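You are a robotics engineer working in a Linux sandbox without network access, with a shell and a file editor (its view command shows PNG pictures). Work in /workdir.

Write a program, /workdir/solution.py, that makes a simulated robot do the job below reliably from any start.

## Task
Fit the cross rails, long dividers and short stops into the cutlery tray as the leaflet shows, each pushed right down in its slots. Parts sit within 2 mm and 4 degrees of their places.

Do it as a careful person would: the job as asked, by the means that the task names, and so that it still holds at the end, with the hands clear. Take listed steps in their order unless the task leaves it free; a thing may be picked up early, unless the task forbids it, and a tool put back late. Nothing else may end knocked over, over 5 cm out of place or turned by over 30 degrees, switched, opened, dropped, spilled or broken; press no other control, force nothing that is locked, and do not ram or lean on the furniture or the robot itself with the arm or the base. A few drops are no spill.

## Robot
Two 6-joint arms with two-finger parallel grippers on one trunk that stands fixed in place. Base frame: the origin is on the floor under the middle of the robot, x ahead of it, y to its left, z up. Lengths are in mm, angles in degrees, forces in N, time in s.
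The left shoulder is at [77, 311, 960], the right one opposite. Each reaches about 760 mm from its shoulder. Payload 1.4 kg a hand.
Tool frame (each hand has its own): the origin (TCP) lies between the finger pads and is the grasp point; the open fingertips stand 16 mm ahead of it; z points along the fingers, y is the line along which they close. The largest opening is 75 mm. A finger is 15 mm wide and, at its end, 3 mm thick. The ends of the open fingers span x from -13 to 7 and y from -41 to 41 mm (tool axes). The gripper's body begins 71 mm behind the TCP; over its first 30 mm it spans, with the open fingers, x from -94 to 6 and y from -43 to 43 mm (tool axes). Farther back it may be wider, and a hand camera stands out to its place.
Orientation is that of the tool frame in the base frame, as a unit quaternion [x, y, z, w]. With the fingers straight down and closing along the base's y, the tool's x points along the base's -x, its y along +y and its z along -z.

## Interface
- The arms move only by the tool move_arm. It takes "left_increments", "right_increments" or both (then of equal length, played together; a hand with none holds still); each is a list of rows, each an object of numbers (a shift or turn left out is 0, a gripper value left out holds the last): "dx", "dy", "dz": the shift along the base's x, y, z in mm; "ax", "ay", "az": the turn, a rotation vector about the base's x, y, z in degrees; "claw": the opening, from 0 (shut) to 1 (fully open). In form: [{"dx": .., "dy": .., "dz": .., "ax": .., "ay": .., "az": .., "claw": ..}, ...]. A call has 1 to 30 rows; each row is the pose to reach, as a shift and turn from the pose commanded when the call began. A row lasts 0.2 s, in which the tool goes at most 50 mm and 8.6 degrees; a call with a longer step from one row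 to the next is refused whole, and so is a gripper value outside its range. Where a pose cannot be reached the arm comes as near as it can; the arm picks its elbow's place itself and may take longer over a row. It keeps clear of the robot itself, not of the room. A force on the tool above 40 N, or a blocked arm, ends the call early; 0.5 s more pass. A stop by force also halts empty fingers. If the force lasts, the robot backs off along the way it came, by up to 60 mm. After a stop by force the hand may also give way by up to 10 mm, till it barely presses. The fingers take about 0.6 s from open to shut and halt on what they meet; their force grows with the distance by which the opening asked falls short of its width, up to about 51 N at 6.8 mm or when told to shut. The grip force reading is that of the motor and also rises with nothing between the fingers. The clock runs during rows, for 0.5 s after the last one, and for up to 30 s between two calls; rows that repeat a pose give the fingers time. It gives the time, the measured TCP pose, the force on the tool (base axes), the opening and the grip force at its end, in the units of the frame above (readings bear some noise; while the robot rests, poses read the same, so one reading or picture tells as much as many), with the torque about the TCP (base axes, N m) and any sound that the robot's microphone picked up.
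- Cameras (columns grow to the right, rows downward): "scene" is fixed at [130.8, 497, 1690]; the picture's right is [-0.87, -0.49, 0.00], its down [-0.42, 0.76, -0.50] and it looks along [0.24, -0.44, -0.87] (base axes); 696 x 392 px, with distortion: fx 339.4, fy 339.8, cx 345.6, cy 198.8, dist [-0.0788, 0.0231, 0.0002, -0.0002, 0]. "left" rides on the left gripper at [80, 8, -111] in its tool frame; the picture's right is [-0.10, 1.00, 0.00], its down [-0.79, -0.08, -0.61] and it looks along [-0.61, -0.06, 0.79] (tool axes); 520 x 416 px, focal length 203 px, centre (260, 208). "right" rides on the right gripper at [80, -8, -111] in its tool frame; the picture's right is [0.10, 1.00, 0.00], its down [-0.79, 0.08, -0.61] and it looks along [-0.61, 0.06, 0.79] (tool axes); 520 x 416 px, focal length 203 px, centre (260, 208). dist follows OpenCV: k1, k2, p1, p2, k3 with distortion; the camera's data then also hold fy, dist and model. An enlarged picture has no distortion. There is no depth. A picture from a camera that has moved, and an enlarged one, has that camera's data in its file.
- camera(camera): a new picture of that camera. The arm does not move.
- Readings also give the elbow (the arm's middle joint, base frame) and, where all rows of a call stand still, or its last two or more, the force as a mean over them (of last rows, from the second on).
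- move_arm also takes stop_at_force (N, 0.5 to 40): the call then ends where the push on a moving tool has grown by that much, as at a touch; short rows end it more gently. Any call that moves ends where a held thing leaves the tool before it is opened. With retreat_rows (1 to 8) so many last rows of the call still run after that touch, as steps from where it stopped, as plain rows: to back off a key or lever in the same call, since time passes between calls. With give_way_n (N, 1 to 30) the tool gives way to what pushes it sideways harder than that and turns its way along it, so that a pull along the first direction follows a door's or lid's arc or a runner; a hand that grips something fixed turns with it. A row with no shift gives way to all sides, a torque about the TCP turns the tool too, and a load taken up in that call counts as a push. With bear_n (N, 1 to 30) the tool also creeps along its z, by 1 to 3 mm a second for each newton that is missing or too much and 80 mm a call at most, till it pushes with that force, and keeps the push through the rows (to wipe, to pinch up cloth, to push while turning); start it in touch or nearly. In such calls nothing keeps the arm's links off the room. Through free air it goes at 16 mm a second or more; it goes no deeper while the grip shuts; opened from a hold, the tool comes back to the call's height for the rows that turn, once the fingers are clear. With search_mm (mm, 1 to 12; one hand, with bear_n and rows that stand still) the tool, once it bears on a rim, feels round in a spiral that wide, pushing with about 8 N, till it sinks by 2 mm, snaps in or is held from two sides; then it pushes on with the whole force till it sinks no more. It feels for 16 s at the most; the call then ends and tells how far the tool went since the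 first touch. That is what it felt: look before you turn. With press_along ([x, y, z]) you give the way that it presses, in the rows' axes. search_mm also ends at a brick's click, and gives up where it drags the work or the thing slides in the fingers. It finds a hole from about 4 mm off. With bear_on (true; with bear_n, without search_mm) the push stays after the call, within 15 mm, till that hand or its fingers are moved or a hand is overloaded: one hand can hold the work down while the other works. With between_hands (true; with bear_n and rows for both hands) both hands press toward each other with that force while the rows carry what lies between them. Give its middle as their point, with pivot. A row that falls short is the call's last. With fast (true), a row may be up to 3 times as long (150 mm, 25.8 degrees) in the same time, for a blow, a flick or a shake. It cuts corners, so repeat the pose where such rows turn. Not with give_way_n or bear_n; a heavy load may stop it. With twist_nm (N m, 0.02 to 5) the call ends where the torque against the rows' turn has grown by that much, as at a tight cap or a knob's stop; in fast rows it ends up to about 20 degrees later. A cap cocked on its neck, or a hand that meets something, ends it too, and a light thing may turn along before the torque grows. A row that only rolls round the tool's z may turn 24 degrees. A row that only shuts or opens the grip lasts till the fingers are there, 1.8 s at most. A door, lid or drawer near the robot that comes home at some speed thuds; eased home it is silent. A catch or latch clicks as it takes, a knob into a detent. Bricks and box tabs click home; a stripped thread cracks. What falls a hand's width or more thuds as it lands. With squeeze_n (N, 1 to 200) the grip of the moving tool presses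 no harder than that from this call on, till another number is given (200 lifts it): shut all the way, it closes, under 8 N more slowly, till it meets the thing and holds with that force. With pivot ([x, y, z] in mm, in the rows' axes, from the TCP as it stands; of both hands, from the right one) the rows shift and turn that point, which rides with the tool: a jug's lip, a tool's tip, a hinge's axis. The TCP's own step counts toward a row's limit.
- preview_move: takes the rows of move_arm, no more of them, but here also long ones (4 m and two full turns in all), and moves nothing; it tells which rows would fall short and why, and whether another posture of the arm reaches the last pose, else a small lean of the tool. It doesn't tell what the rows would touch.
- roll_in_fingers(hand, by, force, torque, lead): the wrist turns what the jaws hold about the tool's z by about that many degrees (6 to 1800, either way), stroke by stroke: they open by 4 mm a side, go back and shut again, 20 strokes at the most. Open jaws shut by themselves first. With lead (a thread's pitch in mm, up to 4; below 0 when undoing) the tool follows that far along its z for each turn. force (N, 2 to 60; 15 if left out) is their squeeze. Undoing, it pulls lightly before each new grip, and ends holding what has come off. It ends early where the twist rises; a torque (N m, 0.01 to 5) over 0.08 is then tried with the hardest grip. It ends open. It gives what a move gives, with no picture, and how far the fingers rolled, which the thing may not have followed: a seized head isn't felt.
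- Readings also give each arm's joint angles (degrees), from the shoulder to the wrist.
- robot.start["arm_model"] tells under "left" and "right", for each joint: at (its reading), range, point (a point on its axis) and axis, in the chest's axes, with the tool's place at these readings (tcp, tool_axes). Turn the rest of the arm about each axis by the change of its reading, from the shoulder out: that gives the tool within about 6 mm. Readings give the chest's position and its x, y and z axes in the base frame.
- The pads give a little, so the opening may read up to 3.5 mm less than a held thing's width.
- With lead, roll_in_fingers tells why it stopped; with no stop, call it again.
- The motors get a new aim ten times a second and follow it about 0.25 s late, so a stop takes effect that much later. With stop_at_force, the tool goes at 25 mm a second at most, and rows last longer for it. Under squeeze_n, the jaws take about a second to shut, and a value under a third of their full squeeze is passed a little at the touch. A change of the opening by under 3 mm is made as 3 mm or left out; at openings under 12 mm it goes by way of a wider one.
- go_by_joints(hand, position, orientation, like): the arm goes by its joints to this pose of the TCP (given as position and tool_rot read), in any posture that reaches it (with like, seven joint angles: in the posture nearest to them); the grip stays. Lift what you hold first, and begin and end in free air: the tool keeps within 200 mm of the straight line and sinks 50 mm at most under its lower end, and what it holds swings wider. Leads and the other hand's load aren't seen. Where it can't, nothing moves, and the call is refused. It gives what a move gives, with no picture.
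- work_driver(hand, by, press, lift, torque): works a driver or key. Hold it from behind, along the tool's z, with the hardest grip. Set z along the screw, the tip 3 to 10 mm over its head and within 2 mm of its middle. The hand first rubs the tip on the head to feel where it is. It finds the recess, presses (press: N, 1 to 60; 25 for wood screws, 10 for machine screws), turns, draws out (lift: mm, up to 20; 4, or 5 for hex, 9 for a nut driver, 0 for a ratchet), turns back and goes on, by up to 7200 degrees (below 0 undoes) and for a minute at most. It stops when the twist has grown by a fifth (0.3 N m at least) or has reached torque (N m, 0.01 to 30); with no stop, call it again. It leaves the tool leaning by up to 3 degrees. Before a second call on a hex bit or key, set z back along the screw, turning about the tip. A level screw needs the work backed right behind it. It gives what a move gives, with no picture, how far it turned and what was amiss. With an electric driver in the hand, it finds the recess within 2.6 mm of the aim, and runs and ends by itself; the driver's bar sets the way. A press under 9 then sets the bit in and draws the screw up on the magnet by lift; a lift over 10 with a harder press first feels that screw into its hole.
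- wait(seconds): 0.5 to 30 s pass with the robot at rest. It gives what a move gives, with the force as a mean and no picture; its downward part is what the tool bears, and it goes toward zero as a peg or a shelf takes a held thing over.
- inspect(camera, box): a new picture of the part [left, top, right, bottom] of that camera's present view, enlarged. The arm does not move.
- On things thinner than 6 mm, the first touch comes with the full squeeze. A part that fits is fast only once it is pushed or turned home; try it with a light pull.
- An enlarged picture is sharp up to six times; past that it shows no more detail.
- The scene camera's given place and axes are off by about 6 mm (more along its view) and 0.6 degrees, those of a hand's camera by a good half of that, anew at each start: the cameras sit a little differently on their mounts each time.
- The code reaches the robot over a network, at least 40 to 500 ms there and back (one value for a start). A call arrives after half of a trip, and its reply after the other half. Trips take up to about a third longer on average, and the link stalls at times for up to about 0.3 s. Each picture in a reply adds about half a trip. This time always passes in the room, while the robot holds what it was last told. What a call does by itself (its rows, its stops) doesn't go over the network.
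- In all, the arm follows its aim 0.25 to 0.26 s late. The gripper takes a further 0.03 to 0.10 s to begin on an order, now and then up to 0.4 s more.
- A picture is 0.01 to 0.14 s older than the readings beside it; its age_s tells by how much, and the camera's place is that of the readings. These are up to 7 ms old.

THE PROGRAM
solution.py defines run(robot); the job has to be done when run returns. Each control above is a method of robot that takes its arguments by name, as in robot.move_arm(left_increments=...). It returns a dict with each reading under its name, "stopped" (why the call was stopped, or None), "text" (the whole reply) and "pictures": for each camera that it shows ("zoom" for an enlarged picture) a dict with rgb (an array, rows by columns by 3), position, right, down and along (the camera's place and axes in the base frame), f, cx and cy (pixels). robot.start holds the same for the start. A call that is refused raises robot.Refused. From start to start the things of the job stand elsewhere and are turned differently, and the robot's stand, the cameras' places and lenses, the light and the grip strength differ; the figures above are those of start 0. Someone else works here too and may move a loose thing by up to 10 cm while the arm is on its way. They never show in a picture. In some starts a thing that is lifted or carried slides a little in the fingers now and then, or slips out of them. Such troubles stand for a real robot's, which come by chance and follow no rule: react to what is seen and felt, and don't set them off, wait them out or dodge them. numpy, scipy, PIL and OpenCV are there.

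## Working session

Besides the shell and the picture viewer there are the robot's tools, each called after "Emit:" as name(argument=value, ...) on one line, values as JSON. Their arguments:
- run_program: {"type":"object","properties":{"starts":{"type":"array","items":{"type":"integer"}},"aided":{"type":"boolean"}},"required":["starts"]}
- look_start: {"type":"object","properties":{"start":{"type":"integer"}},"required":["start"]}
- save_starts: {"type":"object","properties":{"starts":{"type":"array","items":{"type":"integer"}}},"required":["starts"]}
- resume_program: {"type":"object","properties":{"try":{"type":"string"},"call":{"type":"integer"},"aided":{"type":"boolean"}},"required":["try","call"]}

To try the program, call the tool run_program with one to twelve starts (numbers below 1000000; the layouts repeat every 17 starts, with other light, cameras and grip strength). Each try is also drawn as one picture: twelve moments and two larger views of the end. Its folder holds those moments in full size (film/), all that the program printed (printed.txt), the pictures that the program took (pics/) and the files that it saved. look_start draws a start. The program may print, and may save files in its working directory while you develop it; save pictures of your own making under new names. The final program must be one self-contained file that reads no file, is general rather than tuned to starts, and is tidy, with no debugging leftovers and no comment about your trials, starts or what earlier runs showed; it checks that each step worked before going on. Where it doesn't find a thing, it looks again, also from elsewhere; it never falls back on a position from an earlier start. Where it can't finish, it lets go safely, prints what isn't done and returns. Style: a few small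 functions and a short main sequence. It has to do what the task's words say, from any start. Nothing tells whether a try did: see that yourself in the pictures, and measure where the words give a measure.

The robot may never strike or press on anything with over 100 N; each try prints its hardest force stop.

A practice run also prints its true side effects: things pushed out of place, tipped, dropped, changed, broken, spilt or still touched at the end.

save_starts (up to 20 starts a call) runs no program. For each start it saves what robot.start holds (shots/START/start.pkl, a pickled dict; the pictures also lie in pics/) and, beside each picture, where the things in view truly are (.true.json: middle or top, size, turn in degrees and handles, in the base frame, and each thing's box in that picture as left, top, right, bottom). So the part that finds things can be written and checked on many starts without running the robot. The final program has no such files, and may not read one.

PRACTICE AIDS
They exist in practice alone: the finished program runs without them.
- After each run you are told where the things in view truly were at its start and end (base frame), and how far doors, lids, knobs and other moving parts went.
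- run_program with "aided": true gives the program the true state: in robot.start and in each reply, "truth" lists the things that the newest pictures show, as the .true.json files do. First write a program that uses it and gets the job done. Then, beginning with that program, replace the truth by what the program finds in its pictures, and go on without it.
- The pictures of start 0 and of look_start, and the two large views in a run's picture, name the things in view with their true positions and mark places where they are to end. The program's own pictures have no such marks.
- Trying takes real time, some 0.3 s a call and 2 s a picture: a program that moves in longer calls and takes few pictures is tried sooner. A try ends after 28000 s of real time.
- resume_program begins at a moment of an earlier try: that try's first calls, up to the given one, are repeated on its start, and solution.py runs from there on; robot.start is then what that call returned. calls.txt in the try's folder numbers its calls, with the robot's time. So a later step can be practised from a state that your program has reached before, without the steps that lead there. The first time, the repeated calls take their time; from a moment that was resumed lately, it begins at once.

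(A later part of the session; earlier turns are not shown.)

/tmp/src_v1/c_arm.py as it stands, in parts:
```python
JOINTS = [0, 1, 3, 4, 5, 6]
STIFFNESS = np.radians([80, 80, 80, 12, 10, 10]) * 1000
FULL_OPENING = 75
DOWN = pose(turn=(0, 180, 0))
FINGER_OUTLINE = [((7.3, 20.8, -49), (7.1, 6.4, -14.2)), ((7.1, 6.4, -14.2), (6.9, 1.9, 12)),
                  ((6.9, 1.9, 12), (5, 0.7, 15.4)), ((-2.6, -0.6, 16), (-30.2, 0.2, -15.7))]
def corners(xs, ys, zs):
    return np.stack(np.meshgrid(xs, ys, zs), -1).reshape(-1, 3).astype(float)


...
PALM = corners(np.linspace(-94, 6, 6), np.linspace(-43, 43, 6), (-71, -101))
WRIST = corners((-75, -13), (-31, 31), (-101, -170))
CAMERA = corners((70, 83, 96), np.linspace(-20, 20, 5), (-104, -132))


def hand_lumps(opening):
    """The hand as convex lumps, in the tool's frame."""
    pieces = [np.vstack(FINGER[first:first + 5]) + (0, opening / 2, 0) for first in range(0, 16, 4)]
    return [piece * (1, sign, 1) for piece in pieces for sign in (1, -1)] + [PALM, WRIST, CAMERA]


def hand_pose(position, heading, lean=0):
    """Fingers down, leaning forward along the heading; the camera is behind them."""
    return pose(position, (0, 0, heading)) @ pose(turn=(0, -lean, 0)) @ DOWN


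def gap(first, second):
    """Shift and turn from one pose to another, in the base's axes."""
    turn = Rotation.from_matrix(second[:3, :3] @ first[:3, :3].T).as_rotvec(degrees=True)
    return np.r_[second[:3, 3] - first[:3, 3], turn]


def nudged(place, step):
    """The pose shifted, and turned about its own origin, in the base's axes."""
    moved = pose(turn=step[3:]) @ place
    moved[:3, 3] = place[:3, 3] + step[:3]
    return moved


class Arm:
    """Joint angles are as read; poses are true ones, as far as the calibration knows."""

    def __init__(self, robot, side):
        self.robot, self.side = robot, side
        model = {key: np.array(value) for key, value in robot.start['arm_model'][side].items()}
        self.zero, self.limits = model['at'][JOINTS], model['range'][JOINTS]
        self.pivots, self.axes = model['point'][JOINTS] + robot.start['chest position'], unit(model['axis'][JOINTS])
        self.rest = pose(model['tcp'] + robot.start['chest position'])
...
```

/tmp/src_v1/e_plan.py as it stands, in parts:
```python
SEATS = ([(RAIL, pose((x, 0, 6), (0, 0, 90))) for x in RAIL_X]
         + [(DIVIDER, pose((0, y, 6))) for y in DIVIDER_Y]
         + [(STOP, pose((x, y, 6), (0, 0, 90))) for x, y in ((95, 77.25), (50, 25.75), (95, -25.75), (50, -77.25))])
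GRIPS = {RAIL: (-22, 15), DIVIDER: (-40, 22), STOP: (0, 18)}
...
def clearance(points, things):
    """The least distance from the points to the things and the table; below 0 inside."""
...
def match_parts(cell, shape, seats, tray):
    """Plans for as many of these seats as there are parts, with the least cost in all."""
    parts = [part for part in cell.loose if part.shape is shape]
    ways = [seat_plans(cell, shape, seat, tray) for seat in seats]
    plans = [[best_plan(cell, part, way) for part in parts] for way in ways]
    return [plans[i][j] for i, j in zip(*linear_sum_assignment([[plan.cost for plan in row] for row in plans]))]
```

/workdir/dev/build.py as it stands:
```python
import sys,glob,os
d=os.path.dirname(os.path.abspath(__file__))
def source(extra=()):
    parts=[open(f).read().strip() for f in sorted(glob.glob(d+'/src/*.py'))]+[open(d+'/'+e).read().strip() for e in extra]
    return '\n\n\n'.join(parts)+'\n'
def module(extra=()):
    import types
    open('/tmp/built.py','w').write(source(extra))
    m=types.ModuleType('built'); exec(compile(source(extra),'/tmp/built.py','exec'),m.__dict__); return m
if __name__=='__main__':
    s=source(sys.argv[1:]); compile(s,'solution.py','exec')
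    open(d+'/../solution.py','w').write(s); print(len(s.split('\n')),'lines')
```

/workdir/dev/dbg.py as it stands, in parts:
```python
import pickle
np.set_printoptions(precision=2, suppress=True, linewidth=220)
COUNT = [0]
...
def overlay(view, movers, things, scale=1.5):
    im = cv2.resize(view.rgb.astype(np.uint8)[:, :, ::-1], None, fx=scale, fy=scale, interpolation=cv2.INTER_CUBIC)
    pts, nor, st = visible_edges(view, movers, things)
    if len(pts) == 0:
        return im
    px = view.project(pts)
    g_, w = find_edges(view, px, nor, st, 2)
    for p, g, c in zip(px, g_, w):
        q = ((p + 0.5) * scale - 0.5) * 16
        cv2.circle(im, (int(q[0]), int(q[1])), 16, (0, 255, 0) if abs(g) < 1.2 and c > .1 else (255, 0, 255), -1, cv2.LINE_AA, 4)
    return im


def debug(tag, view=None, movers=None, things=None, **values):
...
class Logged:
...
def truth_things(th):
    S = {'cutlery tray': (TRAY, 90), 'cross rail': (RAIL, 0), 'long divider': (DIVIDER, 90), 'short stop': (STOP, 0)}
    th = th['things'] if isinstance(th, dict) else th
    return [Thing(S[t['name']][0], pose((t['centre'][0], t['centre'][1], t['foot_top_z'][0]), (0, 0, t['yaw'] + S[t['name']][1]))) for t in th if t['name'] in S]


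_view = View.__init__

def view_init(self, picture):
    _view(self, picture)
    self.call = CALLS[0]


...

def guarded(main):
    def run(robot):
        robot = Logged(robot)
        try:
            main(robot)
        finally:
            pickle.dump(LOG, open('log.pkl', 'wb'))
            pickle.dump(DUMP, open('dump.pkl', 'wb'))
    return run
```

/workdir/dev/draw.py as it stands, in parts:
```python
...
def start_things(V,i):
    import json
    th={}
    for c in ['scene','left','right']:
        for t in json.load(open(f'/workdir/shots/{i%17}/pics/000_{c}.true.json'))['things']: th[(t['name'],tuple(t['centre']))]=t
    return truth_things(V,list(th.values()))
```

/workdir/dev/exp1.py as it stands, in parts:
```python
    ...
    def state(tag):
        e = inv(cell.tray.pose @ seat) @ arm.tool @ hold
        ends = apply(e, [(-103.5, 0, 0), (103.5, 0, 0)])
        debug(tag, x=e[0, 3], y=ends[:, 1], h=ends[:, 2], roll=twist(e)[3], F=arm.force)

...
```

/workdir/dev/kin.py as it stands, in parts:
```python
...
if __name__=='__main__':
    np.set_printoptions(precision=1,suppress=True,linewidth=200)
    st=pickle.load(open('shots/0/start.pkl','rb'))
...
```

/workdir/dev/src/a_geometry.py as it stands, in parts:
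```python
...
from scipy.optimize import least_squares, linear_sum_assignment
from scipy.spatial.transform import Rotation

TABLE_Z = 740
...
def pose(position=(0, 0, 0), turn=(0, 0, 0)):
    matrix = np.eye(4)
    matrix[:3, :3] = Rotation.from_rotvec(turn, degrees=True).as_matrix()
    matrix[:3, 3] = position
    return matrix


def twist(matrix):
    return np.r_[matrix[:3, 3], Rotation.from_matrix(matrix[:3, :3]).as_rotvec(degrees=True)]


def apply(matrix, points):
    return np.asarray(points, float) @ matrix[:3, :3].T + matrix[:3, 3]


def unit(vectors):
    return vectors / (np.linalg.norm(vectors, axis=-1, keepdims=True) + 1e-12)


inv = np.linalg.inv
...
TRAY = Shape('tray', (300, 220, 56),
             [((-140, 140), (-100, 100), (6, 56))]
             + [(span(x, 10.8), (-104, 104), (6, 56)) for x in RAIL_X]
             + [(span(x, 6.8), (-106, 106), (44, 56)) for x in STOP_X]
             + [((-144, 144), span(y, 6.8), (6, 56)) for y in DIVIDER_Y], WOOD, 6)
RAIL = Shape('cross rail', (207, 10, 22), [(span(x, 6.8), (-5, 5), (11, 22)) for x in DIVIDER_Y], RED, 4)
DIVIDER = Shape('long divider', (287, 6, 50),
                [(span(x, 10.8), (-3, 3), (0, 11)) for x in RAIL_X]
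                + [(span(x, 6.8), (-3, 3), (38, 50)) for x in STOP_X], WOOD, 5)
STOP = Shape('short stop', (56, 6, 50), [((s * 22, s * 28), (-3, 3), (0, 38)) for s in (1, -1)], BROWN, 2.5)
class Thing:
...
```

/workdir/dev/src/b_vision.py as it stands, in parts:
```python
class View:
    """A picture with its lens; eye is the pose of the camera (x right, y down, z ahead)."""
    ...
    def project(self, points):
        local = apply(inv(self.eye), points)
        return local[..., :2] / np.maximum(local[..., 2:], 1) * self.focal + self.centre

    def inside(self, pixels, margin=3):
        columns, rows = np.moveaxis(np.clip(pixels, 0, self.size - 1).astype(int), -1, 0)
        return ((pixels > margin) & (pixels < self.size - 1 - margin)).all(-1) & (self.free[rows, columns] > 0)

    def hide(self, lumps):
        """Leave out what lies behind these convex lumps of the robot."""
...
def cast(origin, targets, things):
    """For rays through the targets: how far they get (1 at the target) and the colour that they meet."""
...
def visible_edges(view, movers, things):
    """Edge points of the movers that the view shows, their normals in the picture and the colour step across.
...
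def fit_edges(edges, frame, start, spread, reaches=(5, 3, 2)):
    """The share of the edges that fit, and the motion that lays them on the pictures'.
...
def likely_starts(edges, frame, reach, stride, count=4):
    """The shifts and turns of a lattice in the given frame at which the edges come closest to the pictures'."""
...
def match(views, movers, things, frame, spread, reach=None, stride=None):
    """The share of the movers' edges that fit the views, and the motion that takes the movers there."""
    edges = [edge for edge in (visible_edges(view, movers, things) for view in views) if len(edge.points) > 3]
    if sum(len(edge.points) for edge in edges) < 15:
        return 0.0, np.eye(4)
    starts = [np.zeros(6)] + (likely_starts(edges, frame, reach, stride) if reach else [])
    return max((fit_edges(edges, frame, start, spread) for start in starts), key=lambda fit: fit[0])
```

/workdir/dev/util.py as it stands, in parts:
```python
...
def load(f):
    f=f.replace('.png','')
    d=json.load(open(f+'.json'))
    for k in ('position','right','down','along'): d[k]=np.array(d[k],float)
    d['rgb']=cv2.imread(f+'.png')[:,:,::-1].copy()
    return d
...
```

```bash
cd /workdir/dev; python3 - <<'E'
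p='src/c_arm.py'; s=open(p).read()
a=s.index("class Arm:")
head=s[:a]
head=head.replace("CAMERA = corners((70, 83, 96), np.linspace(-20, 20, 5), (-104, -132))\n","CAMERA = corners((70, 83, 96), np.linspace(-20, 20, 5), (-104, -132))\nJOINT = corners((-40, 40), (-40, 40), (-40, 40))\n")
body='''def frame_of(position, axes):
    place = pose(position)
    place[:3, :3] = Rotation.from_matrix(np.transpose(axes)).as_matrix()
    return place


class Arm:
    """Joint angles and aims are as the motors read them; tool poses are true ones, as far as the camera has shown.

    offsets and base come from the calibration; fix corrects what is left at the place where the hand now works."""

    def __init__(self, robot, side):
        self.robot, self.side = robot, side
        model = {key: np.array(value) for key, value in robot.start['arm_model'][side].items()}
        self.zero, self.limits = model['at'][JOINTS], model['range'][JOINTS]
        self.pivots, self.axes = model['point'][JOINTS] + robot.start['chest position'], unit(model['axis'][JOINTS])
        self.rest = frame_of(model['tcp'] + robot.start['chest position'], model['tool_axes'])
        self.sign = np.sign(self.pivots[0, 1])
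        self.offsets, self.base, self.fix, self.sag = np.zeros(6), np.eye(4), np.eye(4), np.zeros(6)
        self.held, self.hold = None, None
        self.read(robot.start)
        self.aim = self.reading
        self.lens = robot.start['pictures'][side]
        self.mount = inv(self.tool) @ frame_of(self.lens['position'], [self.lens[key] for key in ('right', 'down', 'along')])
        self.finger_share = 0.5

    def chain(self, joints):
        """The tool's pose, its Jacobian (per radian) and a point on each joint's axis."""
        turns = Rotation.from_rotvec(self.axes * (joints - self.zero)[:, None], degrees=True).as_matrix()
        link, step, pivots, axes = np.eye(4), np.eye(4), np.zeros((6, 3)), np.zeros((6, 3))
        for i, turn in enumerate(turns):
            pivots[i], axes[i] = apply(link, self.pivots[i]), link[:3, :3] @ self.axes[i]
            step[:3, :3], step[:3, 3] = turn, self.pivots[i] - turn @ self.pivots[i]
            link = link @ step
        tool = link @ self.rest
        return tool, np.vstack([np.cross(axes, tool[:3, 3] - pivots).T, axes.T]), pivots

    def inverse(self, tool, joints, limits):
        weights = np.array([1, 1, 1, 200, 200, 200.0])
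        for _ in range(40):
            reached, jacobian, _ = self.chain(joints)
            miss = gap(reached, tool)
            miss = np.r_[miss[:3], np.radians(miss[3:])] * weights
            if np.linalg.norm(miss) < 0.02:
                break
            jacobian = jacobian * weights[:, None]
            step = np.degrees(jacobian.T @ np.linalg.solve(jacobian @ jacobian.T + 100 * np.eye(6), miss))
            joints = np.clip(joints + step * min(1, 20 / np.abs(step).max()), *limits.T)
        return joints, np.linalg.norm(miss)

    def solve(self, tool, seed=None, margin=2):
        """The joint angles for a true pose, and by how much they miss it."""
        seed = self.joints if seed is None else seed
        limits = self.limits + self.offsets[:, None] + (margin, -margin)
        joints, miss = self.inverse(inv(self.fix @ self.base) @ tool, seed + self.offsets, limits)
        return joints - self.offsets, miss

    def tool_at(self, joints):
        return self.fix @ self.base @ self.chain(joints + self.offsets)[0]

    @property
    def tool(self):
        return self.tool_at(self.joints)

    @property
    def eye(self):
        return self.tool @ self.mount

    def lumps(self, joints=None):
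        """The hand and the arm's links as convex lumps."""
        joints = self.joints if joints is None else joints
        tool, pivots = self.tool_at(joints), self.chain(joints)[2]
        links = [np.vstack([JOINT + point for point in np.linspace(pivots[i], pivots[i + 1], 4)]) for i in (1, 2, 3)]
        return [apply(tool, lump) for lump in hand_lumps(self.opening)] + links

    def read(self, reply):
        self.reading = pose(reply[self.side + '_position'])
        self.reading[:3, :3] = Rotation.from_quat(reply[self.side + '_tool_rot']).as_matrix()
        angles = np.array(reply[self.side + '_joint angles'])[JOINTS]
        self.joints = self.inverse(self.reading, angles, self.limits + (-9, 9))[0]
        self.opening = reply[self.side + '_gripper_width']
        self.force = np.array(reply[self.side + '_wrist_force'])
        self.correct(np.eye(4))

    def correct(self, motion):
        self.fix = motion @ self.fix
        if self.held:
            self.held.pose = self.tool @ self.hold

    def play(self, aims, opening=None):
        """Send aims as rows, in steps that the robot takes; False if it broke off."""
        steps = [self.aim]
        for aim in aims:
            start, way = steps[-1], gap(steps[-1], aim)
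            count = int(max(np.linalg.norm(way[:3]) / 45, np.linalg.norm(way[3:]) / 8)) + 1
            steps += [nudged(start, way * (i + 1) / count) for i in range(count)]
        for first in range(1, len(steps), 30):
            batch = steps[first:first + 30]
            rows = [dict(zip(('dx', 'dy', 'dz', 'ax', 'ay', 'az'), gap(self.aim, aim).tolist())) for aim in batch]
            if opening is not None:
                rows[0]['claw'] = opening / FULL_OPENING
            reply = self.robot.move_arm(**{self.side + '_increments': rows})
            self.read(reply)
            self.aim = self.reading if reply['stopped'] else batch[-1]
            if reply['stopped']:
                return False
        return True

    def line(self, start, end, speed):
        """Aims within reach that take the tool along a straight line, easing in and out."""
        first, last = (self.inverse(aim, seed, self.limits)[0] for aim, seed in ((start, self.joints), (end, self.zero)))
        way = gap(start, end)
        turn = np.linalg.norm(way[3:])
        count = int(7.5 * max(np.linalg.norm(way[:3]), 6 * turn, 3 * np.abs(last - first).max()) / speed) + 1
        aims = []
        for share in np.arange(1, count + 1) / count:
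            share = share ** 2 * (3 - 2 * share)
            aim, joints = nudged(start, share * way), first + share * (last - first)
            if turn > 120:
                aim[:3, :3] = self.chain(joints)[0][:3, :3]
            aims.append(self.chain(self.inverse(aim, joints, self.limits + (1, -1))[0])[0])
        return aims

    def aim_for(self, tool, push=np.zeros(6)):
        """The soft joints' aim must lead them for the tool to rest at this pose and exert this force and moment."""
        reading, jacobian, _ = self.chain(self.solve(tool)[0])
        lead = jacobian @ (jacobian.T @ push / STIFFNESS)
        return nudged(reading, self.sag + np.r_[np.radians(lead[:3]), lead[3:]])

    def move(self, *tools, speed=170, opening=None, pause=1):
        """Through free air."""
        aims = [self.aim]
        for tool in tools:
            aims += self.line(aims[-1], self.aim_for(tool), speed)
        done = self.play(aims[1:] + aims[-1:] * pause, opening)
        self.sag += 0.25 * np.clip(gap(self.reading, self.aim) - self.sag, -4, 4)
        return done

    def settle(self, tool, within=1.0, tries=4):
        """Work the soft joints' lag off, till the tool rests at this pose."""
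        goal = self.chain(self.solve(tool)[0])[0]
        for _ in range(tries):
            miss = gap(self.reading, goal)
            if np.linalg.norm(miss * (1, 1, 0.6, 1, 1, 2)) < within:
                break
            self.play([nudged(self.aim, 0.8 * np.clip(miss, -6, 6))] * 2)

    def grip(self, opening):
        self.play([self.aim] * 4, opening)

    def picture(self, point=None, times=1):
        """A picture from the hand's camera, enlarged round a point if one is given."""
        if point is None:
            picture = self.robot.camera(camera=self.side)['pictures'][self.side]
        else:
            lens = View(self.lens, self.eye)
            half = lens.size / times / 2
            middle = np.clip(lens.project(point), half, lens.size - half)
            box = np.r_[middle - half, middle + half].astype(int).tolist()
            picture = self.robot.inspect(camera=self.side, box=box)['pictures']['zoom']
        return View(picture, self.eye).hide(self.lumps()[:-3])

    def find_fingers(self, view):
        """Correct the camera's mount by where it sees the open fingers, if this view shows them best so far."""
        view = View({**self.lens, 'rgb': view.rgb}, self.mount)
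        points, normals = [], []
        for sign, ends in product((1, -1), FINGER_OUTLINE):
            start, end = np.add(ends, (0, self.opening / 2, 0)) * (1, sign, 1)
            points += list(np.linspace(start, end, 14)[1:-1])
            normals += [unit(view.project(end) - view.project(start))[::-1] * (-sign, sign)] * 12
        edges = [Edges(view, np.array(points), np.array(normals), np.full((len(points), 3), 0.577), np.ones(len(points)))]
        starts = likely_starts(edges, view.eye, (9, 9, 12, 0, 0, 0), (1.5, 1.5, 3, 1, 1, 1))
        share, motion = max((fit_edges(edges, view.eye, start, (3, 3, 3, 0.1, 0.1, 0.1)) for start in starts), key=lambda fit: fit[0])
        debug('fingers', share=share, moved=twist(inv(self.mount) @ inv(motion) @ self.mount))
        if share > self.finger_share:
            self.finger_share, self.mount = share, inv(motion) @ self.mount

    def calibrate(self, sightings):
        """Fit joint offsets and base to pairs of joint angles and true camera poses; gives how far each is missed."""
        def misses(values):
            self.offsets, self.base, self.fix = values[:6], pose(values[6:9], values[9:]), np.eye(4)
            return np.array([gap(self.tool_at(joints) @ self.mount, eye) for joints, eye in sightings]) * (1, 1, 1, 5, 5, 5)

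        spread = (2.5,) * 6 + (20, 20, 4, 0.4, 0.4, 3)
        values = least_squares(lambda v: np.r_[misses(v).ravel(), v / spread], np.zeros(12)).x
        return np.abs(misses(values)).max(1)
'''
open(p,'w').write(head+body)
E
cat > src/d_cell.py <<'E'
SAFE_Z = TABLE_Z + 78


def yaw(place):
    return np.degrees(np.arctan2(place[1, 0], place[0, 0]))


def level(place, z=None):
    return pose((*place[:2, 3], place[2, 3] if z is None else z), (0, 0, yaw(place)))


def raised(place, height):
    return pose((0, 0, height)) @ place


def viewpoint(arm, target, heading, lean, distance):
    """The tool pose at which the camera has the target in the free part of its picture."""
    tool = hand_pose((0, 0, 0), heading, lean)
    return pose(target - apply(tool @ arm.mount, distance * unit(np.array([0, -0.45, 1])))) @ tool


def reachable(arm, tools):
    """Those of these poses that are in free air and well within reach, each with its joint angles."""
    found = []
    for tool in tools:
        points = apply(tool, np.vstack(hand_lumps(FULL_OPENING)))
        if points[:, 2].min() > SAFE_Z + 30 and points[:, 0].min() > 170:
            joints, miss = arm.solve(tool, arm.zero, margin=12)
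            if miss < 1:
                found.append((tool, joints))
    return found


def viewpoints(arm, target, distances):
    bearing = np.degrees(np.arctan2(*(target - arm.pivots[0])[1::-1]))
    return reachable(arm, [viewpoint(arm, target, bearing + turn, lean, distance)
                           for distance, lean, turn in product(distances, (0, 15, 30), (0, -40, 40, -80, 80))])


class Cell:
    """What is known of the tray and the parts, and the arms that look at them."""

    def __init__(self, robot):
        self.arms = [Arm(robot, side) for side in ('left', 'right')]
        self.tray, self.loose, self.fitted = None, [], []

    @property
    def things(self):
        return [self.tray] + self.fitted + self.loose

    @property
    def middle(self):
        return raised(self.tray.pose, 50)[:3, 3]

    def other(self, arm):
        return self.arms[arm is self.arms[0]]

    def travel(self, arm, tool, opening=None):
        """Up, across and down."""
        points = np.vstack(hand_lumps(arm.opening) + ([apply(arm.hold, arm.held.shape.points)] if arm.held else []))
        rise, fall = (SAFE_Z - apply(end, points)[:, 2].min() for end in (arm.tool, tool))
        if rise > 5:
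            arm.move(raised(arm.tool, rise), speed=120)
        arm.correct(inv(arm.fix))
        return arm.move(*([raised(tool, fall)] if fall > 5 else []), tool, opening=opening, pause=2)

    def park(self, arm):
        self.travel(arm, hand_pose((270, 420 * arm.sign, TABLE_Z + 250), 0))

    def place_eye(self, arm, view, reach):
        """Correct the arm's pose, which is off by up to reach degrees, by where its camera sees the tray."""
        movers, stride = [self.tray] + self.fitted, np.degrees(3 / view.focal)
        wide = (0, 0, 15 * (reach > 3), reach, reach, reach - 1), (1, 1, 15, stride, stride, 2.5)
        share, motion = match([view], movers, self.things, view.eye, (10, 10, 10, 3, 3, 3), *wide)
        if share > 0.4:
            view.eye = inv(motion) @ view.eye
            share, motion = match([view], movers, self.things, view.eye, (10, 10, 10, 3, 3, 3))
            view.eye = inv(motion) @ view.eye
        debug('eye', view, movers, self.things, share=share, moved=gap(arm.tool, view.eye @ inv(arm.mount)))
        if share > 0.6:
            arm.correct(view.eye @ inv(arm.eye))
        view.eye = arm.eye
        return share

    def calibrate(self, arm):
        """Look at the tray from well-spread postures and fit the arm's model to what the camera saw."""
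        options = viewpoints(arm, self.middle, (260, 330))
        sightings = []
        for _ in range(8):
            seen = [joints for joints, _ in sightings]
            index = int(np.argmax([min(np.linalg.norm(joints - q) for q in seen) for _, joints in options])) if seen else 0
            self.travel(arm, options.pop(index)[0], FULL_OPENING)
            view = arm.picture()
            arm.find_fingers(view)
            view.eye = arm.eye
            if self.place_eye(arm, view, 4 if seen else 8) > 0.7:
                sightings.append((arm.joints, view.eye))
                miss = arm.calibrate(sightings)
                debug('miss', joints=arm.joints, miss=miss, offsets=arm.offsets, base=twist(arm.base))
            if len(sightings) == 4 or not options:
                return

    def move_tray(self, motion):
        for thing in [self.tray] + self.fitted:
            thing.pose = motion @ thing.pose

    def observe(self, arm):
        """An enlarged view of the tray from the idle hand; what it sees of a shift along the table is the tray's."""
        distance = np.linalg.norm(arm.eye[:3, 3] - self.middle)
        view = arm.picture(self.middle, distance / 175).hide(self.other(arm).lumps())
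        fix = arm.fix
        if self.place_eye(arm, view, 2) < 0.6:
            return None
        shift = level(fix @ inv(arm.fix) @ self.tray.pose, TABLE_Z) @ inv(self.tray.pose)
        self.move_tray(shift)
        arm.correct(shift)
        view.eye = arm.eye
        return view

    def stand_by(self, arm, tools, part):
        """Put the idle arm where it is clear of the working one at these poses and sees the part over the tray."""
        worker = self.other(arm)
        lumps = [worker.lumps(worker.solve(tool, worker.zero)[0]) for tool in tools]
        tree = cKDTree(np.vstack(sum(lumps, [])))
        side = yaw(self.tray.pose) - 75 * arm.sign

        def cost(option):
            tool, joints = option
            view = View(arm.lens, tool @ arm.mount).hide(lumps[-1])
            hidden = 1 - view.inside(view.project(apply(part.pose, part.shape.points))).mean()
            room = tree.query(np.vstack(arm.lumps(joints)))[0].min()
            beyond = apply(inv(self.tray.pose) @ tool, PALM)[:, 0].max() - 150
            askew = abs((yaw(tool @ DOWN) - side + 180) % 360 - 180)
            far = np.linalg.norm(view.eye[:3, 3] - self.middle)
            return 8 * hidden + max(0, 110 - room) / 5 + max(0, beyond) / 10 + askew / 25 + far / 150 + np.abs(joints - arm.joints).max() / 100

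        options = reachable(arm, [viewpoint(arm, self.middle, -arm.sign * heading, lean, distance)
                                  for heading, lean, distance in product(range(15, 135, 15), (25, 35, 45), (340, 410, 480))])
        best = min(options + [(arm.tool, arm.joints)], key=cost)
        debug('post', tool=twist(best[0])[:3], heading=yaw(best[0] @ DOWN), joints=best[1], cost=cost(best), options=len(options))
        if np.abs(best[1] - arm.joints).max() > 1:
            self.travel(arm, best[0], FULL_OPENING)

    def see_part(self, part, views, frame, spread, reach=None, stride=None):
        share, motion = match(views, [part], self.things, frame, spread, reach, stride)
        before = part.pose
        if share > 0.3:
            part.pose = motion @ part.pose
            share, motion = match(views, [part], self.things, frame, spread)
        part.pose = motion @ part.pose if share > 0.4 else before
        for view in views:
            debug('part', view, [part], self.things, share=share, moved=twist(inv(frame) @ part.pose @ inv(before) @ frame))
        return share
E
sed -i 's/^from scipy.spatial.transform import Rotation/from scipy.spatial import cKDTree\nfrom scipy.spatial.transform import Rotation/' src/a_geometry.py
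cat > src/f_skills.py <<'E'
RIM = 50


def pick(cell, plan):
    """Take the part by its faces and lift it clear; False if it is not where it was or not in the fingers."""
    arm, part = plan.arm, plan.part
    cell.travel(arm, raised(part.pose @ plan.take, 70), FULL_OPENING)
    if cell.see_part(part, [arm.picture()], part.pose, (3, 3, 2, 0.3, 0.3, 1), (12, 9, 0, 0, 0, 2), (2, 1.5, 1, 1, 1, 1)) < 0.4:
        return False
    arm.move(raised(part.pose @ plan.take, GRIPS[part.shape][1] + 14), speed=100, opening=plan.opening, pause=2)
    if cell.see_part(part, [arm.picture()], part.pose, (2, 3, 1.5, 0.3, 0.3, 1), (4, 3, 0, 0, 0, 0), (2, 1.5, 1, 1, 1, 1)) < 0.4:
        return False
    arm.move(part.pose @ plan.take, speed=60)
    arm.settle(part.pose @ plan.take)
    arm.grip(0)
    miss = twist(inv(plan.take) @ inv(part.pose) @ arm.tool)
    debug('shut', miss=miss, w=arm.opening)
    arm.held, arm.hold = part, inv(plan.grip @ pose(miss[:3] * (1, 0, 1), miss[3:] * (0, 1, 0)))
    arm.move(raised(arm.tool, 20), speed=50)
    return True


def watch(cell, plan, doubt=1):
    """Where the held part is from its seat: lengthwise, and across and up at its two ends."""
    arm, part = plan.arm, plan.part
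    hold = arm.hold
    far, own = cell.observe(cell.other(arm)), arm.picture()
    cell.place_eye(arm, own, 3)
    frame = part.pose @ pose(plan.grip[:3, 3])
    tilt = 200 / part.shape.size[0]
    cell.see_part(part, [view for view in (own, far) if view], frame, (2, 0.7, 2, 0.5, tilt, tilt / 2),
                  (4 * doubt, 0, 3 * doubt, 0, tilt * 2 * doubt, 0), (2, 1, 1.5, 1, tilt, 1))
    arm.hold = inv(arm.tool) @ part.pose
    seen = inv(cell.tray.pose @ plan.seat) @ part.pose
    ends = apply(seen, np.outer((-1, 1), (part.shape.size[0] / 2, 0, 0)))
    debug('state', x=seen[0, 3], y=ends[:, 1], h=ends[:, 2], roll=twist(seen)[3], F=arm.force, slip=twist(inv(hold) @ arm.hold), err=true_error(cell, plan))
    return seen[0, 3], ends[:, 1], ends[:, 2]


def work(cell, plan, offset, push, shake=(0, 0, 0), rows=28):
    """Aim the part at a pose near its seat and push it, shaking it lengthwise, across and round the upright.

    offset, push (force and moment about the middle of the part's foot) and shake are in the seat's frame."""
    arm = plan.arm
    debug('work', offset=twist(offset), push=push, shake=shake)
    place = cell.tray.pose @ plan.seat @ offset
    tool = place @ inv(arm.hold)
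    aims = []
    for phase in np.linspace(0, 2 * np.pi, rows if any(shake) else 1):
        along, across, turn = np.sin(phase * np.array((2, 1, 3))) * shake
        force, moment = np.add(push, (along, across, 0, 0, 0, turn)).reshape(2, 3) @ place[:3, :3].T
        aims.append(arm.aim_for(tool, np.r_[force, moment + np.cross(place[:3, 3] - tool[:3, 3], force)]))
    arm.play(arm.line(arm.aim, aims[0], 40) + aims[1:] + aims[-1:])


def hover(cell, plan, shift):
    """Bring the part to rest just over its slots."""
    arm = plan.arm
    for _ in range(3):
        tool = cell.tray.pose @ plan.seat @ pose((shift, 0, RIM + 5)) @ inv(arm.hold)
        arm.move(tool, speed=60)
        arm.settle(tool)
        along, across, heights = watch(cell, plan)
        if abs(along - shift) < 1 and np.abs(across).max() < 1 and np.ptp(heights) < 2.5:
            return


def enter(cell, plan):
    """Get a long part's near end into its groove, push it home lengthwise, then find the far groove."""
    length, near = plan.part.shape.size[0], np.sign(plan.grip[0, 0])
    hover(cell, plan, -1.5 * near)
    work(cell, plan, pose((-1.5 * near, 0, RIM)), (0, 0, -3, 0, 0.3 * length * near, 0))
    for turn in range(6):
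        along, across, heights = watch(cell, plan)
        if heights.max() < RIM - 2:
            return True
        if abs(along) > 4 or np.abs(across).max() > 5:
            return False
        force = 1.0 + 0.3 * turn
        if heights.min() > RIM - 1.5:
            work(cell, plan, pose((-1.5 * near, 0, RIM)), (0, 0, -4, 0, 0.4 * length * near, 0), (0, force, 0))
        else:
            low = (-1, 1)[heights.argmin()]
            dip = pose((0, 0, RIM - 3), (0, low * np.degrees(6 / length), 0))
            work(cell, plan, dip, (1.5 * low, 0, -4, 0, 0, 0), (0, force, force * length))
    return False


def enter_lane(cell, plan):
    hover(cell, plan, 0)
    work(cell, plan, pose((0, 0, RIM)), (0, 0, -3, 0, 0, 0))
    for turn in range(6):
        along, across, heights = watch(cell, plan)
        if heights.max() < RIM - 2.5:
            return True
        if abs(along) > 4:
            return False
        work(cell, plan, pose((0, 0, RIM)), (0, 0, -4, 0, 0, 0), (1.0 + 0.3 * turn, 0, 0))
    return False


def sink(cell, plan):
    """Lower the part in its slots, shaking it where it catches."""
    height, stuck = RIM - 5, 0
    while stuck < 6:
        if stuck:
            force = 1.0 + 0.4 * stuck
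            work(cell, plan, pose((0, 0, height)), (0, 0, -4 - stuck / 2, 0, 0, 0), (force, force, 0.4 * force * plan.part.shape.size[0]))
        else:
            work(cell, plan, pose((0, 0, max(0, height - 22))), (0, 0, -3, 0, 0, 0))
        before, height = height, watch(cell, plan)[2].mean()
        if height < 2:
            work(cell, plan, np.eye(4), (0, 0, -8, 0, 0, 0))
            return watch(cell, plan)[2].max() < 1.5
        stuck = stuck + 1 if before - height < (4 if stuck else min(before, 22) - 5) else 0
    return False


def insert(cell, plan):
    arm = plan.arm
    cell.travel(arm, cell.tray.pose @ raised(plan.seat, RIM + 22) @ inv(arm.hold))
    watch(cell, plan, 4)
    for _ in range(3):
        if (enter_lane if plan.part.shape is STOP else enter)(cell, plan) and sink(cell, plan):
            return True
        height = twist(inv(cell.tray.pose @ plan.seat) @ plan.part.pose)[2]
        arm.move(arm.tool, raised(arm.tool, RIM + 15 - height), speed=60)
        watch(cell, plan, 3)
    return False


def release(cell, arm):
    part, arm.held = arm.held, None
    arm.play(arm.line(arm.aim, arm.aim_for(arm.tool), 60))
    arm.grip(part.shape.size[1] + 20)
    arm.move(raised(arm.tool, 70), speed=100)
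E
python3 - <<'E'
p='dbg.py'; s=open(p).read()
s=s.replace("pts, nor, st = visible_edges(view, movers, things)","_, pts, nor, st, _ = visible_edges(view, movers, things)")
s=s.replace("def view_init(self, picture):\n    _view(self, picture)","def view_init(self, picture, eye):\n    _view(self, picture, eye)")
s=s.replace("def guarded(main):\n    def run(robot):\n        robot = Logged(robot)\n","""ROBOT = []


def true_error(cell, plan):
    '''Estimated minus true middle of the part, in the seat's frame.'''
    th = ROBOT[0].truth if ROBOT else None
    if not th:
        return 0
    th = th['things'] if isinstance(th, dict) else th
    part = plan.part
    middle = apply(part.pose, (0, 0, part.shape.size[2] / 2))
    trays = [t for t in truth_things(th) if t.shape is TRAY]
    same = [t for t in th if t['name'] == part.shape.name]
    if not trays or not same:
        return 0
    true = min(same, key=lambda t: np.linalg.norm(t['centre'] - middle))
    tray = trays[0].pose
    if tray[:3, 0] @ cell.tray.pose[:3, 0] < 0:
        tray = tray @ pose(turn=(0, 0, 180))
    return np.r_[apply(inv(cell.tray.pose @ plan.seat), middle) - apply(inv(tray @ plan.seat), true['centre']), true['tilt']]


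def guarded(main):
    def run(robot):
        robot = Logged(robot)
        ROBOT.append(robot)
""")
s=s.replace("np.set_printoptions(precision=2","np.set_printoptions(precision=1")
open(p,'w').write(s)
E
cat > exp3.py <<'E'
@guarded
def run(robot):
    cell = Cell(robot)
    things = truth_things(robot.truth)
    cell.tray = [t for t in things if t.shape is TRAY][0]
    cell.loose = [t for t in things if t.shape is not TRAY]
    print('known', len(cell.loose))
    for arm in cell.arms:
        cell.park(arm)
    for arm in cell.arms:
        cell.calibrate(arm)
        for t in truth_things(robot.truth):
            if t.shape is not TRAY and min(np.linalg.norm(t.pose[:3, 3] - p.pose[:3, 3]) for p in cell.loose) > 10:
                cell.loose.append(t)
        cell.park(arm)
    for shape in (RAIL, DIVIDER, STOP):
        seats = [seat for kind, seat in SEATS if kind is shape]
        for plan in match_parts(cell, shape, seats, cell.tray.pose):
            arm = plan.arm
            if arm is None:
                print('no plan'); continue
            print('=====', shape.name, arm.side, 'cost %.1f' % plan.cost, plan.seat[:2, 3], twist(plan.grip), plan.opening)
            over = cell.tray.pose @ raised(plan.seat, RIM)
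            cell.stand_by(cell.other(arm), [raised(plan.part.pose @ plan.take, 60), over @ plan.grip], Thing(shape, over))
            if not pick(cell, plan):
                print('pick failed'); continue
            ok = insert(cell, plan)
            print('RESULT', ok)
            if not ok:
                return
            release(cell, arm)
            cell.loose.remove(plan.part); cell.fitted.append(plan.part); plan.part.pose = cell.tray.pose @ plan.seat
    for arm in cell.arms:
        cell.park(arm)
E
cat > sim.py <<'E'
"""Kinematic stand-in for the robot, to catch errors offline (pictures are rendered from the model)."""
import sys,pickle,numpy as np
sys.path.insert(0,'/workdir/dev')
from scipy.spatial.transform import Rotation
import build,draw
class Fake:
    class Refused(Exception): pass
    def __init__(s,V,i):
        s.V=V; s.start=pickle.load(open(f'/workdir/shots/{i}/start.pkl','rb'))
        import json
        th={}
        for c in ['scene','left','right']:
            for t in json.load(open(f'/workdir/shots/{i}/pics/000_{c}.true.json'))['things']: th[(t['name'],tuple(t['centre']))]=t
        s.start['truth']=list(th.values())
        s.things=draw.start_things(V,i)
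        s.arms={k:V.Arm(s,k) for k in ('left','right')}
        s.state=dict(s.start); s.state['text']=''; s.state['stopped']=None
    def move_arm(s,**kw):
        V=s.V
        for k,a in s.arms.items():
            rows=kw.get(k+'_increments')
            if not rows: continue
            start=a.aim
            for r in rows:
                aim=V.nudged(start,np.array([r.get(n,0) for n in ('dx','dy','dz','ax','ay','az')]))
                a.joints,miss=a.inverse(aim,a.joints,a.limits)
                if 'claw' in r:
                    a.opening=r['claw']*75
                    if a.held and a.opening>12: a.held=None
                    if r['claw']==0:
                        t=min(s.things,key=lambda t:V.clearance(a.tool[None,:3,3]+(0,0,300),[V.Thing(t.shape,V.raised(t.pose,290))]))
                        a.held=t; a.hold=V.inv(a.tool)@t.pose; a.opening=t.shape.size[1]-0.8
            a.aim=aim; a.correct(np.eye(4))
            t=a.tool; q=np.zeros(7); q[V.JOINTS]=a.joints
            s.state.update({k+'_position':t[:3,3].tolist(),k+'_tool_rot':Rotation.from_matrix(t[:3,:3]).as_quat().tolist(),k+'_joint angles':q.tolist(),k+'_gripper_width':a.opening})
        return dict(s.state)
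    def render(s,side,f,cx,cy):
        V=s.V; a=s.arms[side]; eye=a.eye
        u,v=np.meshgrid(np.arange(0,520,2)+1,np.arange(0,416,2)+1)
        d=np.stack([(u-cx)/f,(v-cy)/f,np.ones(u.shape)],-1).reshape(-1,3)*300
        c=V.cast(eye[:3,3],V.apply(eye,d),s.things)[1].reshape(208,260,3)
        import cv2
        return dict(rgb=cv2.resize(c,(520,416),interpolation=cv2.INTER_LINEAR).astype(np.uint8),f=f,cx=cx,cy=cy)
    def camera(s,camera): return {'pictures':{camera:s.render(camera,203.3,260,208)}}
    def inspect(s,camera,box):
        k=520/(box[2]-box[0]); return {'pictures':{'zoom':s.render(camera,203.3*k,(260-box[0])*k,(208-box[1])*k)}}
if __name__=='__main__':
    import os; os.makedirs('/tmp/sim',exist_ok=True); os.chdir('/tmp/sim')
    V=build.module(sys.argv[2:]); V.run(Fake(V,int(sys.argv[1])))
E
time timeout 200 python3 sim.py 5 dbg.py exp3.py 2>&1 | cut -c1-200 | head -90
```

```text
known 9
[4] fingers share=0.29 moved=[-7.9 -3.6  0.4 -0.  -0.   0. ]
[4] d001_eye.jpg share=0.95 moved=[-0.1 -0.  -0.1 -0.  -0.   0. ]
[4] miss joints=[34.8 36.6 66.2 62.1 90.1  0.2] miss=[0.] offsets=[ 0.  0. -0. -0.  0.  0.] base=[-0.1 -0.  -0.  -0.  -0.   0. ]
[6] fingers share=0.29 moved=[ 1.1  9.2 -6.1 -0.   0.  -0. ]
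[6] d002_eye.jpg share=0.94 moved=[ 0.3 -0.   0.2  0.   0.1 -0.1]
[6] miss joints=[ 19.6  15.7  89.   57.   65.8 -51. ] miss=[0.1 0.1] offsets=[ 0.1  0.1 -0.1  0.   0.   0.2] base=[-0.   1.5  0.   0.  -0.  -0.1]
[8] fingers share=0.23 moved=[-1.7  9.7 -5.8 -0.  -0.   0. ]
[8] d003_eye.jpg share=0.94 moved=[ 0.1 -0.1 -0.   0.1  0.1 -0. ]
[8] miss joints=[ 49.5  15.8  88.9  57.  114.2  51. ] miss=[0.2 0.1 0.2] offsets=[ 0.   0.1 -0.2  0.1 -0.   0. ] base=[-0.5  0.7  0.1  0.   0.   0. ]
[10] fingers share=0.2 moved=[ 6.3  0.5 -5.8 -0.   0.  -0. ]
[10] d004_eye.jpg share=0.94 moved=[-0.   0.  -0.2  0.  -0.   0. ]
[10] miss joints=[ 34.6   2.5 105.9  41.6  90.    0.1] miss=[0.2 0.1 0.2 0.1] offsets=[ 0.   0.1 -0.1  0.1 -0.  -0. ] base=[-0.5  0.5  0.1  0.   0.   0. ]
[13] fingers share=0.3 moved=[ -1.3  11.7 -11.9  -0.    0.   -0. ]
[13] d005_eye.jpg share=0.95 moved=[-0.2  0.2  0.  -0.  -0.1 -0. ]
[13] miss joints=[41.2 50.9 41.5 72.5 90.   0.2] miss=[0.] offsets=[ 0.   0.  -0.  -0.   0.1  0. ] base=[-0.3  0.1 -0.  -0.  -0.  -0. ]
[15] fingers share=0.14 moved=[ 0.8  9.7  2.9 -0.   0.   0. ]
[15] d006_eye.jpg share=0.95 moved=[ 0.3 -0.2 -0.2  0.1  0.1  0. ]
[15] miss joints=[41.  11.8 95.3 42.9 89.9 -0. ] miss=[0.1 0.1] offsets=[ 0.1 -0.   0.   0.   0.1  0.3] base=[ 0.4 -1.3 -0.2  0.   0.   0.2]
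[17] fingers share=0.14 moved=[  6.4   8.9 -12.    0.    0.   -0. ]
[17] d007_eye.jpg share=0.92 moved=[ 0.4  0.1 -0.  -0.1  0.1  0. ]
[17] miss joints=[ 54.5  25.4  75.9  59.9 113.6  49.5] miss=[0.3 0.2 0.3] offsets=[ 0.1 -0.1 -0.   0.1  0.1  0.1] base=[-0.3  0.1 -0.3  0.   0.   0. ]
[19] fingers share=0.12 moved=[-4.4  7.6 12.  -0.   0.   0. ]
[19] d008_eye.jpg share=0.95 moved=[ 0.1  0.4  0.2 -0.1  0.   0. ]
[19] miss joints=[ 27.6  25.1  76.3  59.6  66.3 -49.4] miss=[0.3 0.3 0.3 0.3] offsets=[ 0.1 -0.1  0.   0.1  0.1  0.2] base=[-0.3 -1.9 -0.5 -0.1  0.1  0.1]
===== cross rail right cost 0.0 [-90.   0.] [-28.8   0.   23.    0.  180.    0. ] 32.0
[20] post tool=[ 310.8  274.1 1019.4] heading=-60.0 joints=[-13.2 -17.3 115.   66.2  47.4 -66.9] cost=5.95 options=25
[23] d009_part.jpg share=0.99 moved=[ 0.4 -0.   1.4  0.   0.   0.1]
[25] d010_part.jpg share=0.99 moved=[ 0.1  0.1 -1.1  0.  -0.   0.1]
[27] shut miss=[ 0. -0.  0. -0. -0.  0.] w=9.2
[31] d011_eye.jpg share=0.98 moved=[-0.4 -0.5 -0.5  0.  -0.1  0.1]
[32] d012_eye.jpg share=0.98 moved=[-0.1  0.4 -0.2  0.1  0.  -0.1]
[32] d013_part.jpg share=0.96 moved=[ 0.2  0.1 -0.2  0.1 -0.2  0.1]
[32] d014_part.jpg share=0.96 moved=[ 0.2  0.1 -0.2  0.1 -0.2  0.1]
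[32] state x=0.33 y=[0.2 0.3] h=[71.3 72.1] roll=0.11 F=[-0.6 -0.5  0.6] slip=[ 0.2  0.2 -0.1  0.1 -0.2  0.1] err=[155.3  90.2  72.7   0. ]
[34] d015_eye.jpg share=0.97 moved=[-0.  0. -0. -0. -0.  0.]
[35] d016_eye.jpg share=0.98 moved=[-0.1 -0.1 -0.1  0.  -0.   0. ]
[35] d017_part.jpg share=0.97 moved=[ 0.  -0.1  0.  -0.2  0.  -0.1]
[35] d018_part.jpg share=0.97 moved=[ 0.  -0.1  0.  -0.2  0.  -0.1]
[35] state x=1.43 y=[ 0.  -0.1] h=[55.  54.9] roll=-0.18 F=[-0.6 -0.5  0.6] slip=[ 0.  -0.2  0.  -0.2  0.  -0.1] err=[156.4  90.   56.    0. ]
[35] work offset=[ 1.5  0.  50.   0.   0.   0. ] push=[  0.    0.   -3.    0.  -62.1   0. ] shake=[0 0 0]
[37] d019_eye.jpg share=0.98 moved=[-0. -0. -0.  0. -0.  0.]
[38] d020_eye.jpg share=0.98 moved=[-0.1  0.  -0.  -0.1 -0.1 -0. ]
[38] d021_part.jpg share=0.97 moved=[ 0.  -0.  -0.1 -0.  -0.1 -0. ]
[38] d022_part.jpg share=0.97 moved=[ 0.  -0.  -0.1 -0.  -0.1 -0. ]
[38] state x=-0.23 y=[3.2 3.1] h=[42.2 40.5] roll=0.79 F=[-0.6 -0.5  0.6] slip=[ 0.1 -0.  -0.  -0.  -0.1 -0. ] err=[154.9  93.   42.4   0. ]
[38] work offset=[ 0.  0. 23.  0.  0.  0.] push=[ 0  0 -3  0  0  0] shake=[0 0 0]
[40] d023_eye.jpg share=0.97 moved=[-0. -0.  0.  0. -0.  0.]
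[41] d024_eye.jpg share=0.98 moved=[ 0.1 -0.1  0.1  0.   0.1 -0. ]
[41] d025_part.jpg share=0.97 moved=[ 0.2  0.  -0.2  0.1 -0.1  0.1]
[41] d026_part.jpg share=0.97 moved=[ 0.2  0.  -0.2  0.1 -0.1  0.1]
[41] state x=-3.52 y=[3.7 3.9] h=[15.5 13.1] roll=1.09 F=[-0.6 -0.5  0.6] slip=[ 0.2  0.1 -0.1  0.1 -0.1  0.1] err=[151.6  93.6  15.3   0. ]
[41] work offset=[0. 0. 0. 0. 0. 0.] push=[ 0  0 -3  0  0  0] shake=[0 0 0]
[43] d027_eye.jpg share=0.99 moved=[ 0.1  0.1  0.1 -0.   0.  -0. ]
[44] d028_eye.jpg share=0.96 moved=[ 0.1 -0.2  0.1 -0.1 -0.1  0. ]
[44] d029_part.jpg share=0.97 moved=[ 0.1  0.1 -0.3  0.1 -0.2 -0. ]
[44] d030_part.jpg share=0.97 moved=[ 0.1  0.1 -0.3  0.1 -0.2 -0. ]
[44] state x=-3.98 y=[4.1 4.1] h=[ -7.5 -10.1] roll=0.96 F=[-0.6 -0.5  0.6] slip=[ 0.2  0.2 -0.2  0.1 -0.2 -0. ] err=[151.2  93.9  -7.8   0. ]
[44] work offset=[0. 0. 0. 0. 0. 0.] push=[ 0  0 -8  0  0  0] shake=[0 0 0]
[46] d031_eye.jpg share=0.98 moved=[-0.1 -0.1 -0.   0.  -0.   0. ]
[47] d032_eye.jpg share=0.92 moved=[-0.1  0.2  0.   0.2  0.1  0. ]
[47] d033_part.jpg share=0.93 moved=[-0.4 -0.  -0.6  0.   0.2 -0.1]
[47] d034_part.jpg share=0.93 moved=[-0.4 -0.  -0.6  0.   0.2 -0.1]
[47] state x=-10.73 y=[10.9 10.8] h=[-19.6 -27.3] roll=2.5 F=[-0.6 -0.5  0.6] slip=[-0.5 -0.1 -0.6  0.   0.2 -0.1] err=[144.7 100.4 -22.4   0. ]
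RESULT True
===== cross rail right cost 2.4 [-10.   0.] [-28.    0.   22.5   0.  165.    0. ] 32.0
[50] post tool=[391.1 242.9 982.8] heading=-75.0 joints=[ -4.9   5.5 102.4  62.1  45.9 -75.8] cost=5.37 options=25
[54] d035_part.jpg share=0.98 moved=[ 0.7  0.1  0.3  0.  -0.1  0.1]
[56] d036_part.jpg share=1.0 moved=[-0.   0.  -0.2  0.   0.1 -0. ]
[58] shut miss=[ 0. -0.  0. -0. -0.  0.] w=9.2
[62] d037_eye.jpg share=0.77 moved=[-0.3  0.2 -0.2 -0.  -0.1 -0. ]
[63] d038_eye.jpg share=0.75 moved=[-0.1 -0.1 -0.1  0.1  0.  -0.1]
[63] d039_part.jpg share=0.96 moved=[-0.2  0.   0.1  0.1  0.1 -0. ]
[63] d040_part.jpg share=0.96 moved=[-0.2  0.   0.1  0.1  0.1 -0. ]
[63] state x=-0.2 y=[0.3 0. ] h=[72.2 72. ] roll=0.11 F=[-0.6 -0.5  0.6] slip=[-0.2  0.1  0.1  0.1  0.1 -0. ] err=[154.8  10.2  73.1   0. ]
[65] d041_eye.jpg share=0.77 moved=[ 0. -0.  0.  0.  0.  0.]
[66] d042_eye.jpg share=0.73 moved=[-0.  -0.2 -0.   0.  -0.  -0. ]
[66] d043_part.jpg share=0.96 moved=[ 0.1 -0.  -0.2  0.1  0.  -0.1]
[66] d044_part.jpg share=0.96 moved=[ 0.1 -0.  -0.2  0.1  0.  -0.1]
[66] state x=1.45 y=[ 0.1 -0.1] h=[54.9 54.8] roll=0.05 F=[-0.6 -0.5  0.6] slip=[ 0.1 -0.  -0.2  0.1  0.  -0.1] err=[156.4  10.   55.8   0. ]
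[66] work offset=[ 1.5  0.  50.   0.   0.   0. ] push=[  0.    0.   -3.    0.  -62.1   0. ] shake=[0 0 0]
[68] d045_eye.jpg share=0.76 moved=[-0. -0.  0.  0. -0.  0.]
[69] d046_eye.jpg share=0.73 moved=[-0.1  0.1 -0.  -0.1 -0.   0. ]
[69] d047_part.jpg share=0.95 moved=[-0.3 -0.1  0.6  0.1  0.3  0. ]
[69] d048_part.jpg share=0.95 moved=[-0.3 -0.1  0.6  0.1  0.3  0. ]
[69] state x=-3.73 y=[5.4 5.6] h=[41.8 36.1] roll=1.4 F=[-0.6 -0.5  0.6] slip=[-0.4 -0.1  0.4  0.1  0.3  0. ] err=[151.6  15.2  40.    0. ]
[69] work offset=[ 0.  0. 23.  0.  0.  0.] push=[ 0  0 -3  0  0  0] shake=[0 0 0]
[71] d049_eye.jpg share=0.75 moved=[ 0.   0.1 -0.1 -0.   0.  -0. ]
[72] d050_eye.jpg share=0.72 moved=[ 0.2 -0.1 -0.   0.   0.   0. ]
[72] d051_part.jpg share=0.89 moved=[0.  0.1 0.  0.1 0.1 0.1]
real	1m31.772s
user	1m25.963s
sys	0m5.363s
```

```bash
cd /workdir/dev; python3 - <<'E'
p='src/f_skills.py'; s=open(p).read()
s=s.replace("""        if abs(along - shift) < 1 and np.abs(across).max() < 1 and np.ptp(heights) < 2.5:
            return
""","""        if abs(along - shift) < 1 and np.abs(across).max() < 1 and np.ptp(heights) < 2.5:
            break
    arm.play(arm.line(arm.aim, nudged(arm.aim, (0, 0, RIM - 0.5 - heights.mean(), 0, 0, 0)), 30))
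""")
open(p,'w').write(s)
E
python3 build.py dbg.py exp3.py
```

```text
1032 lines
```

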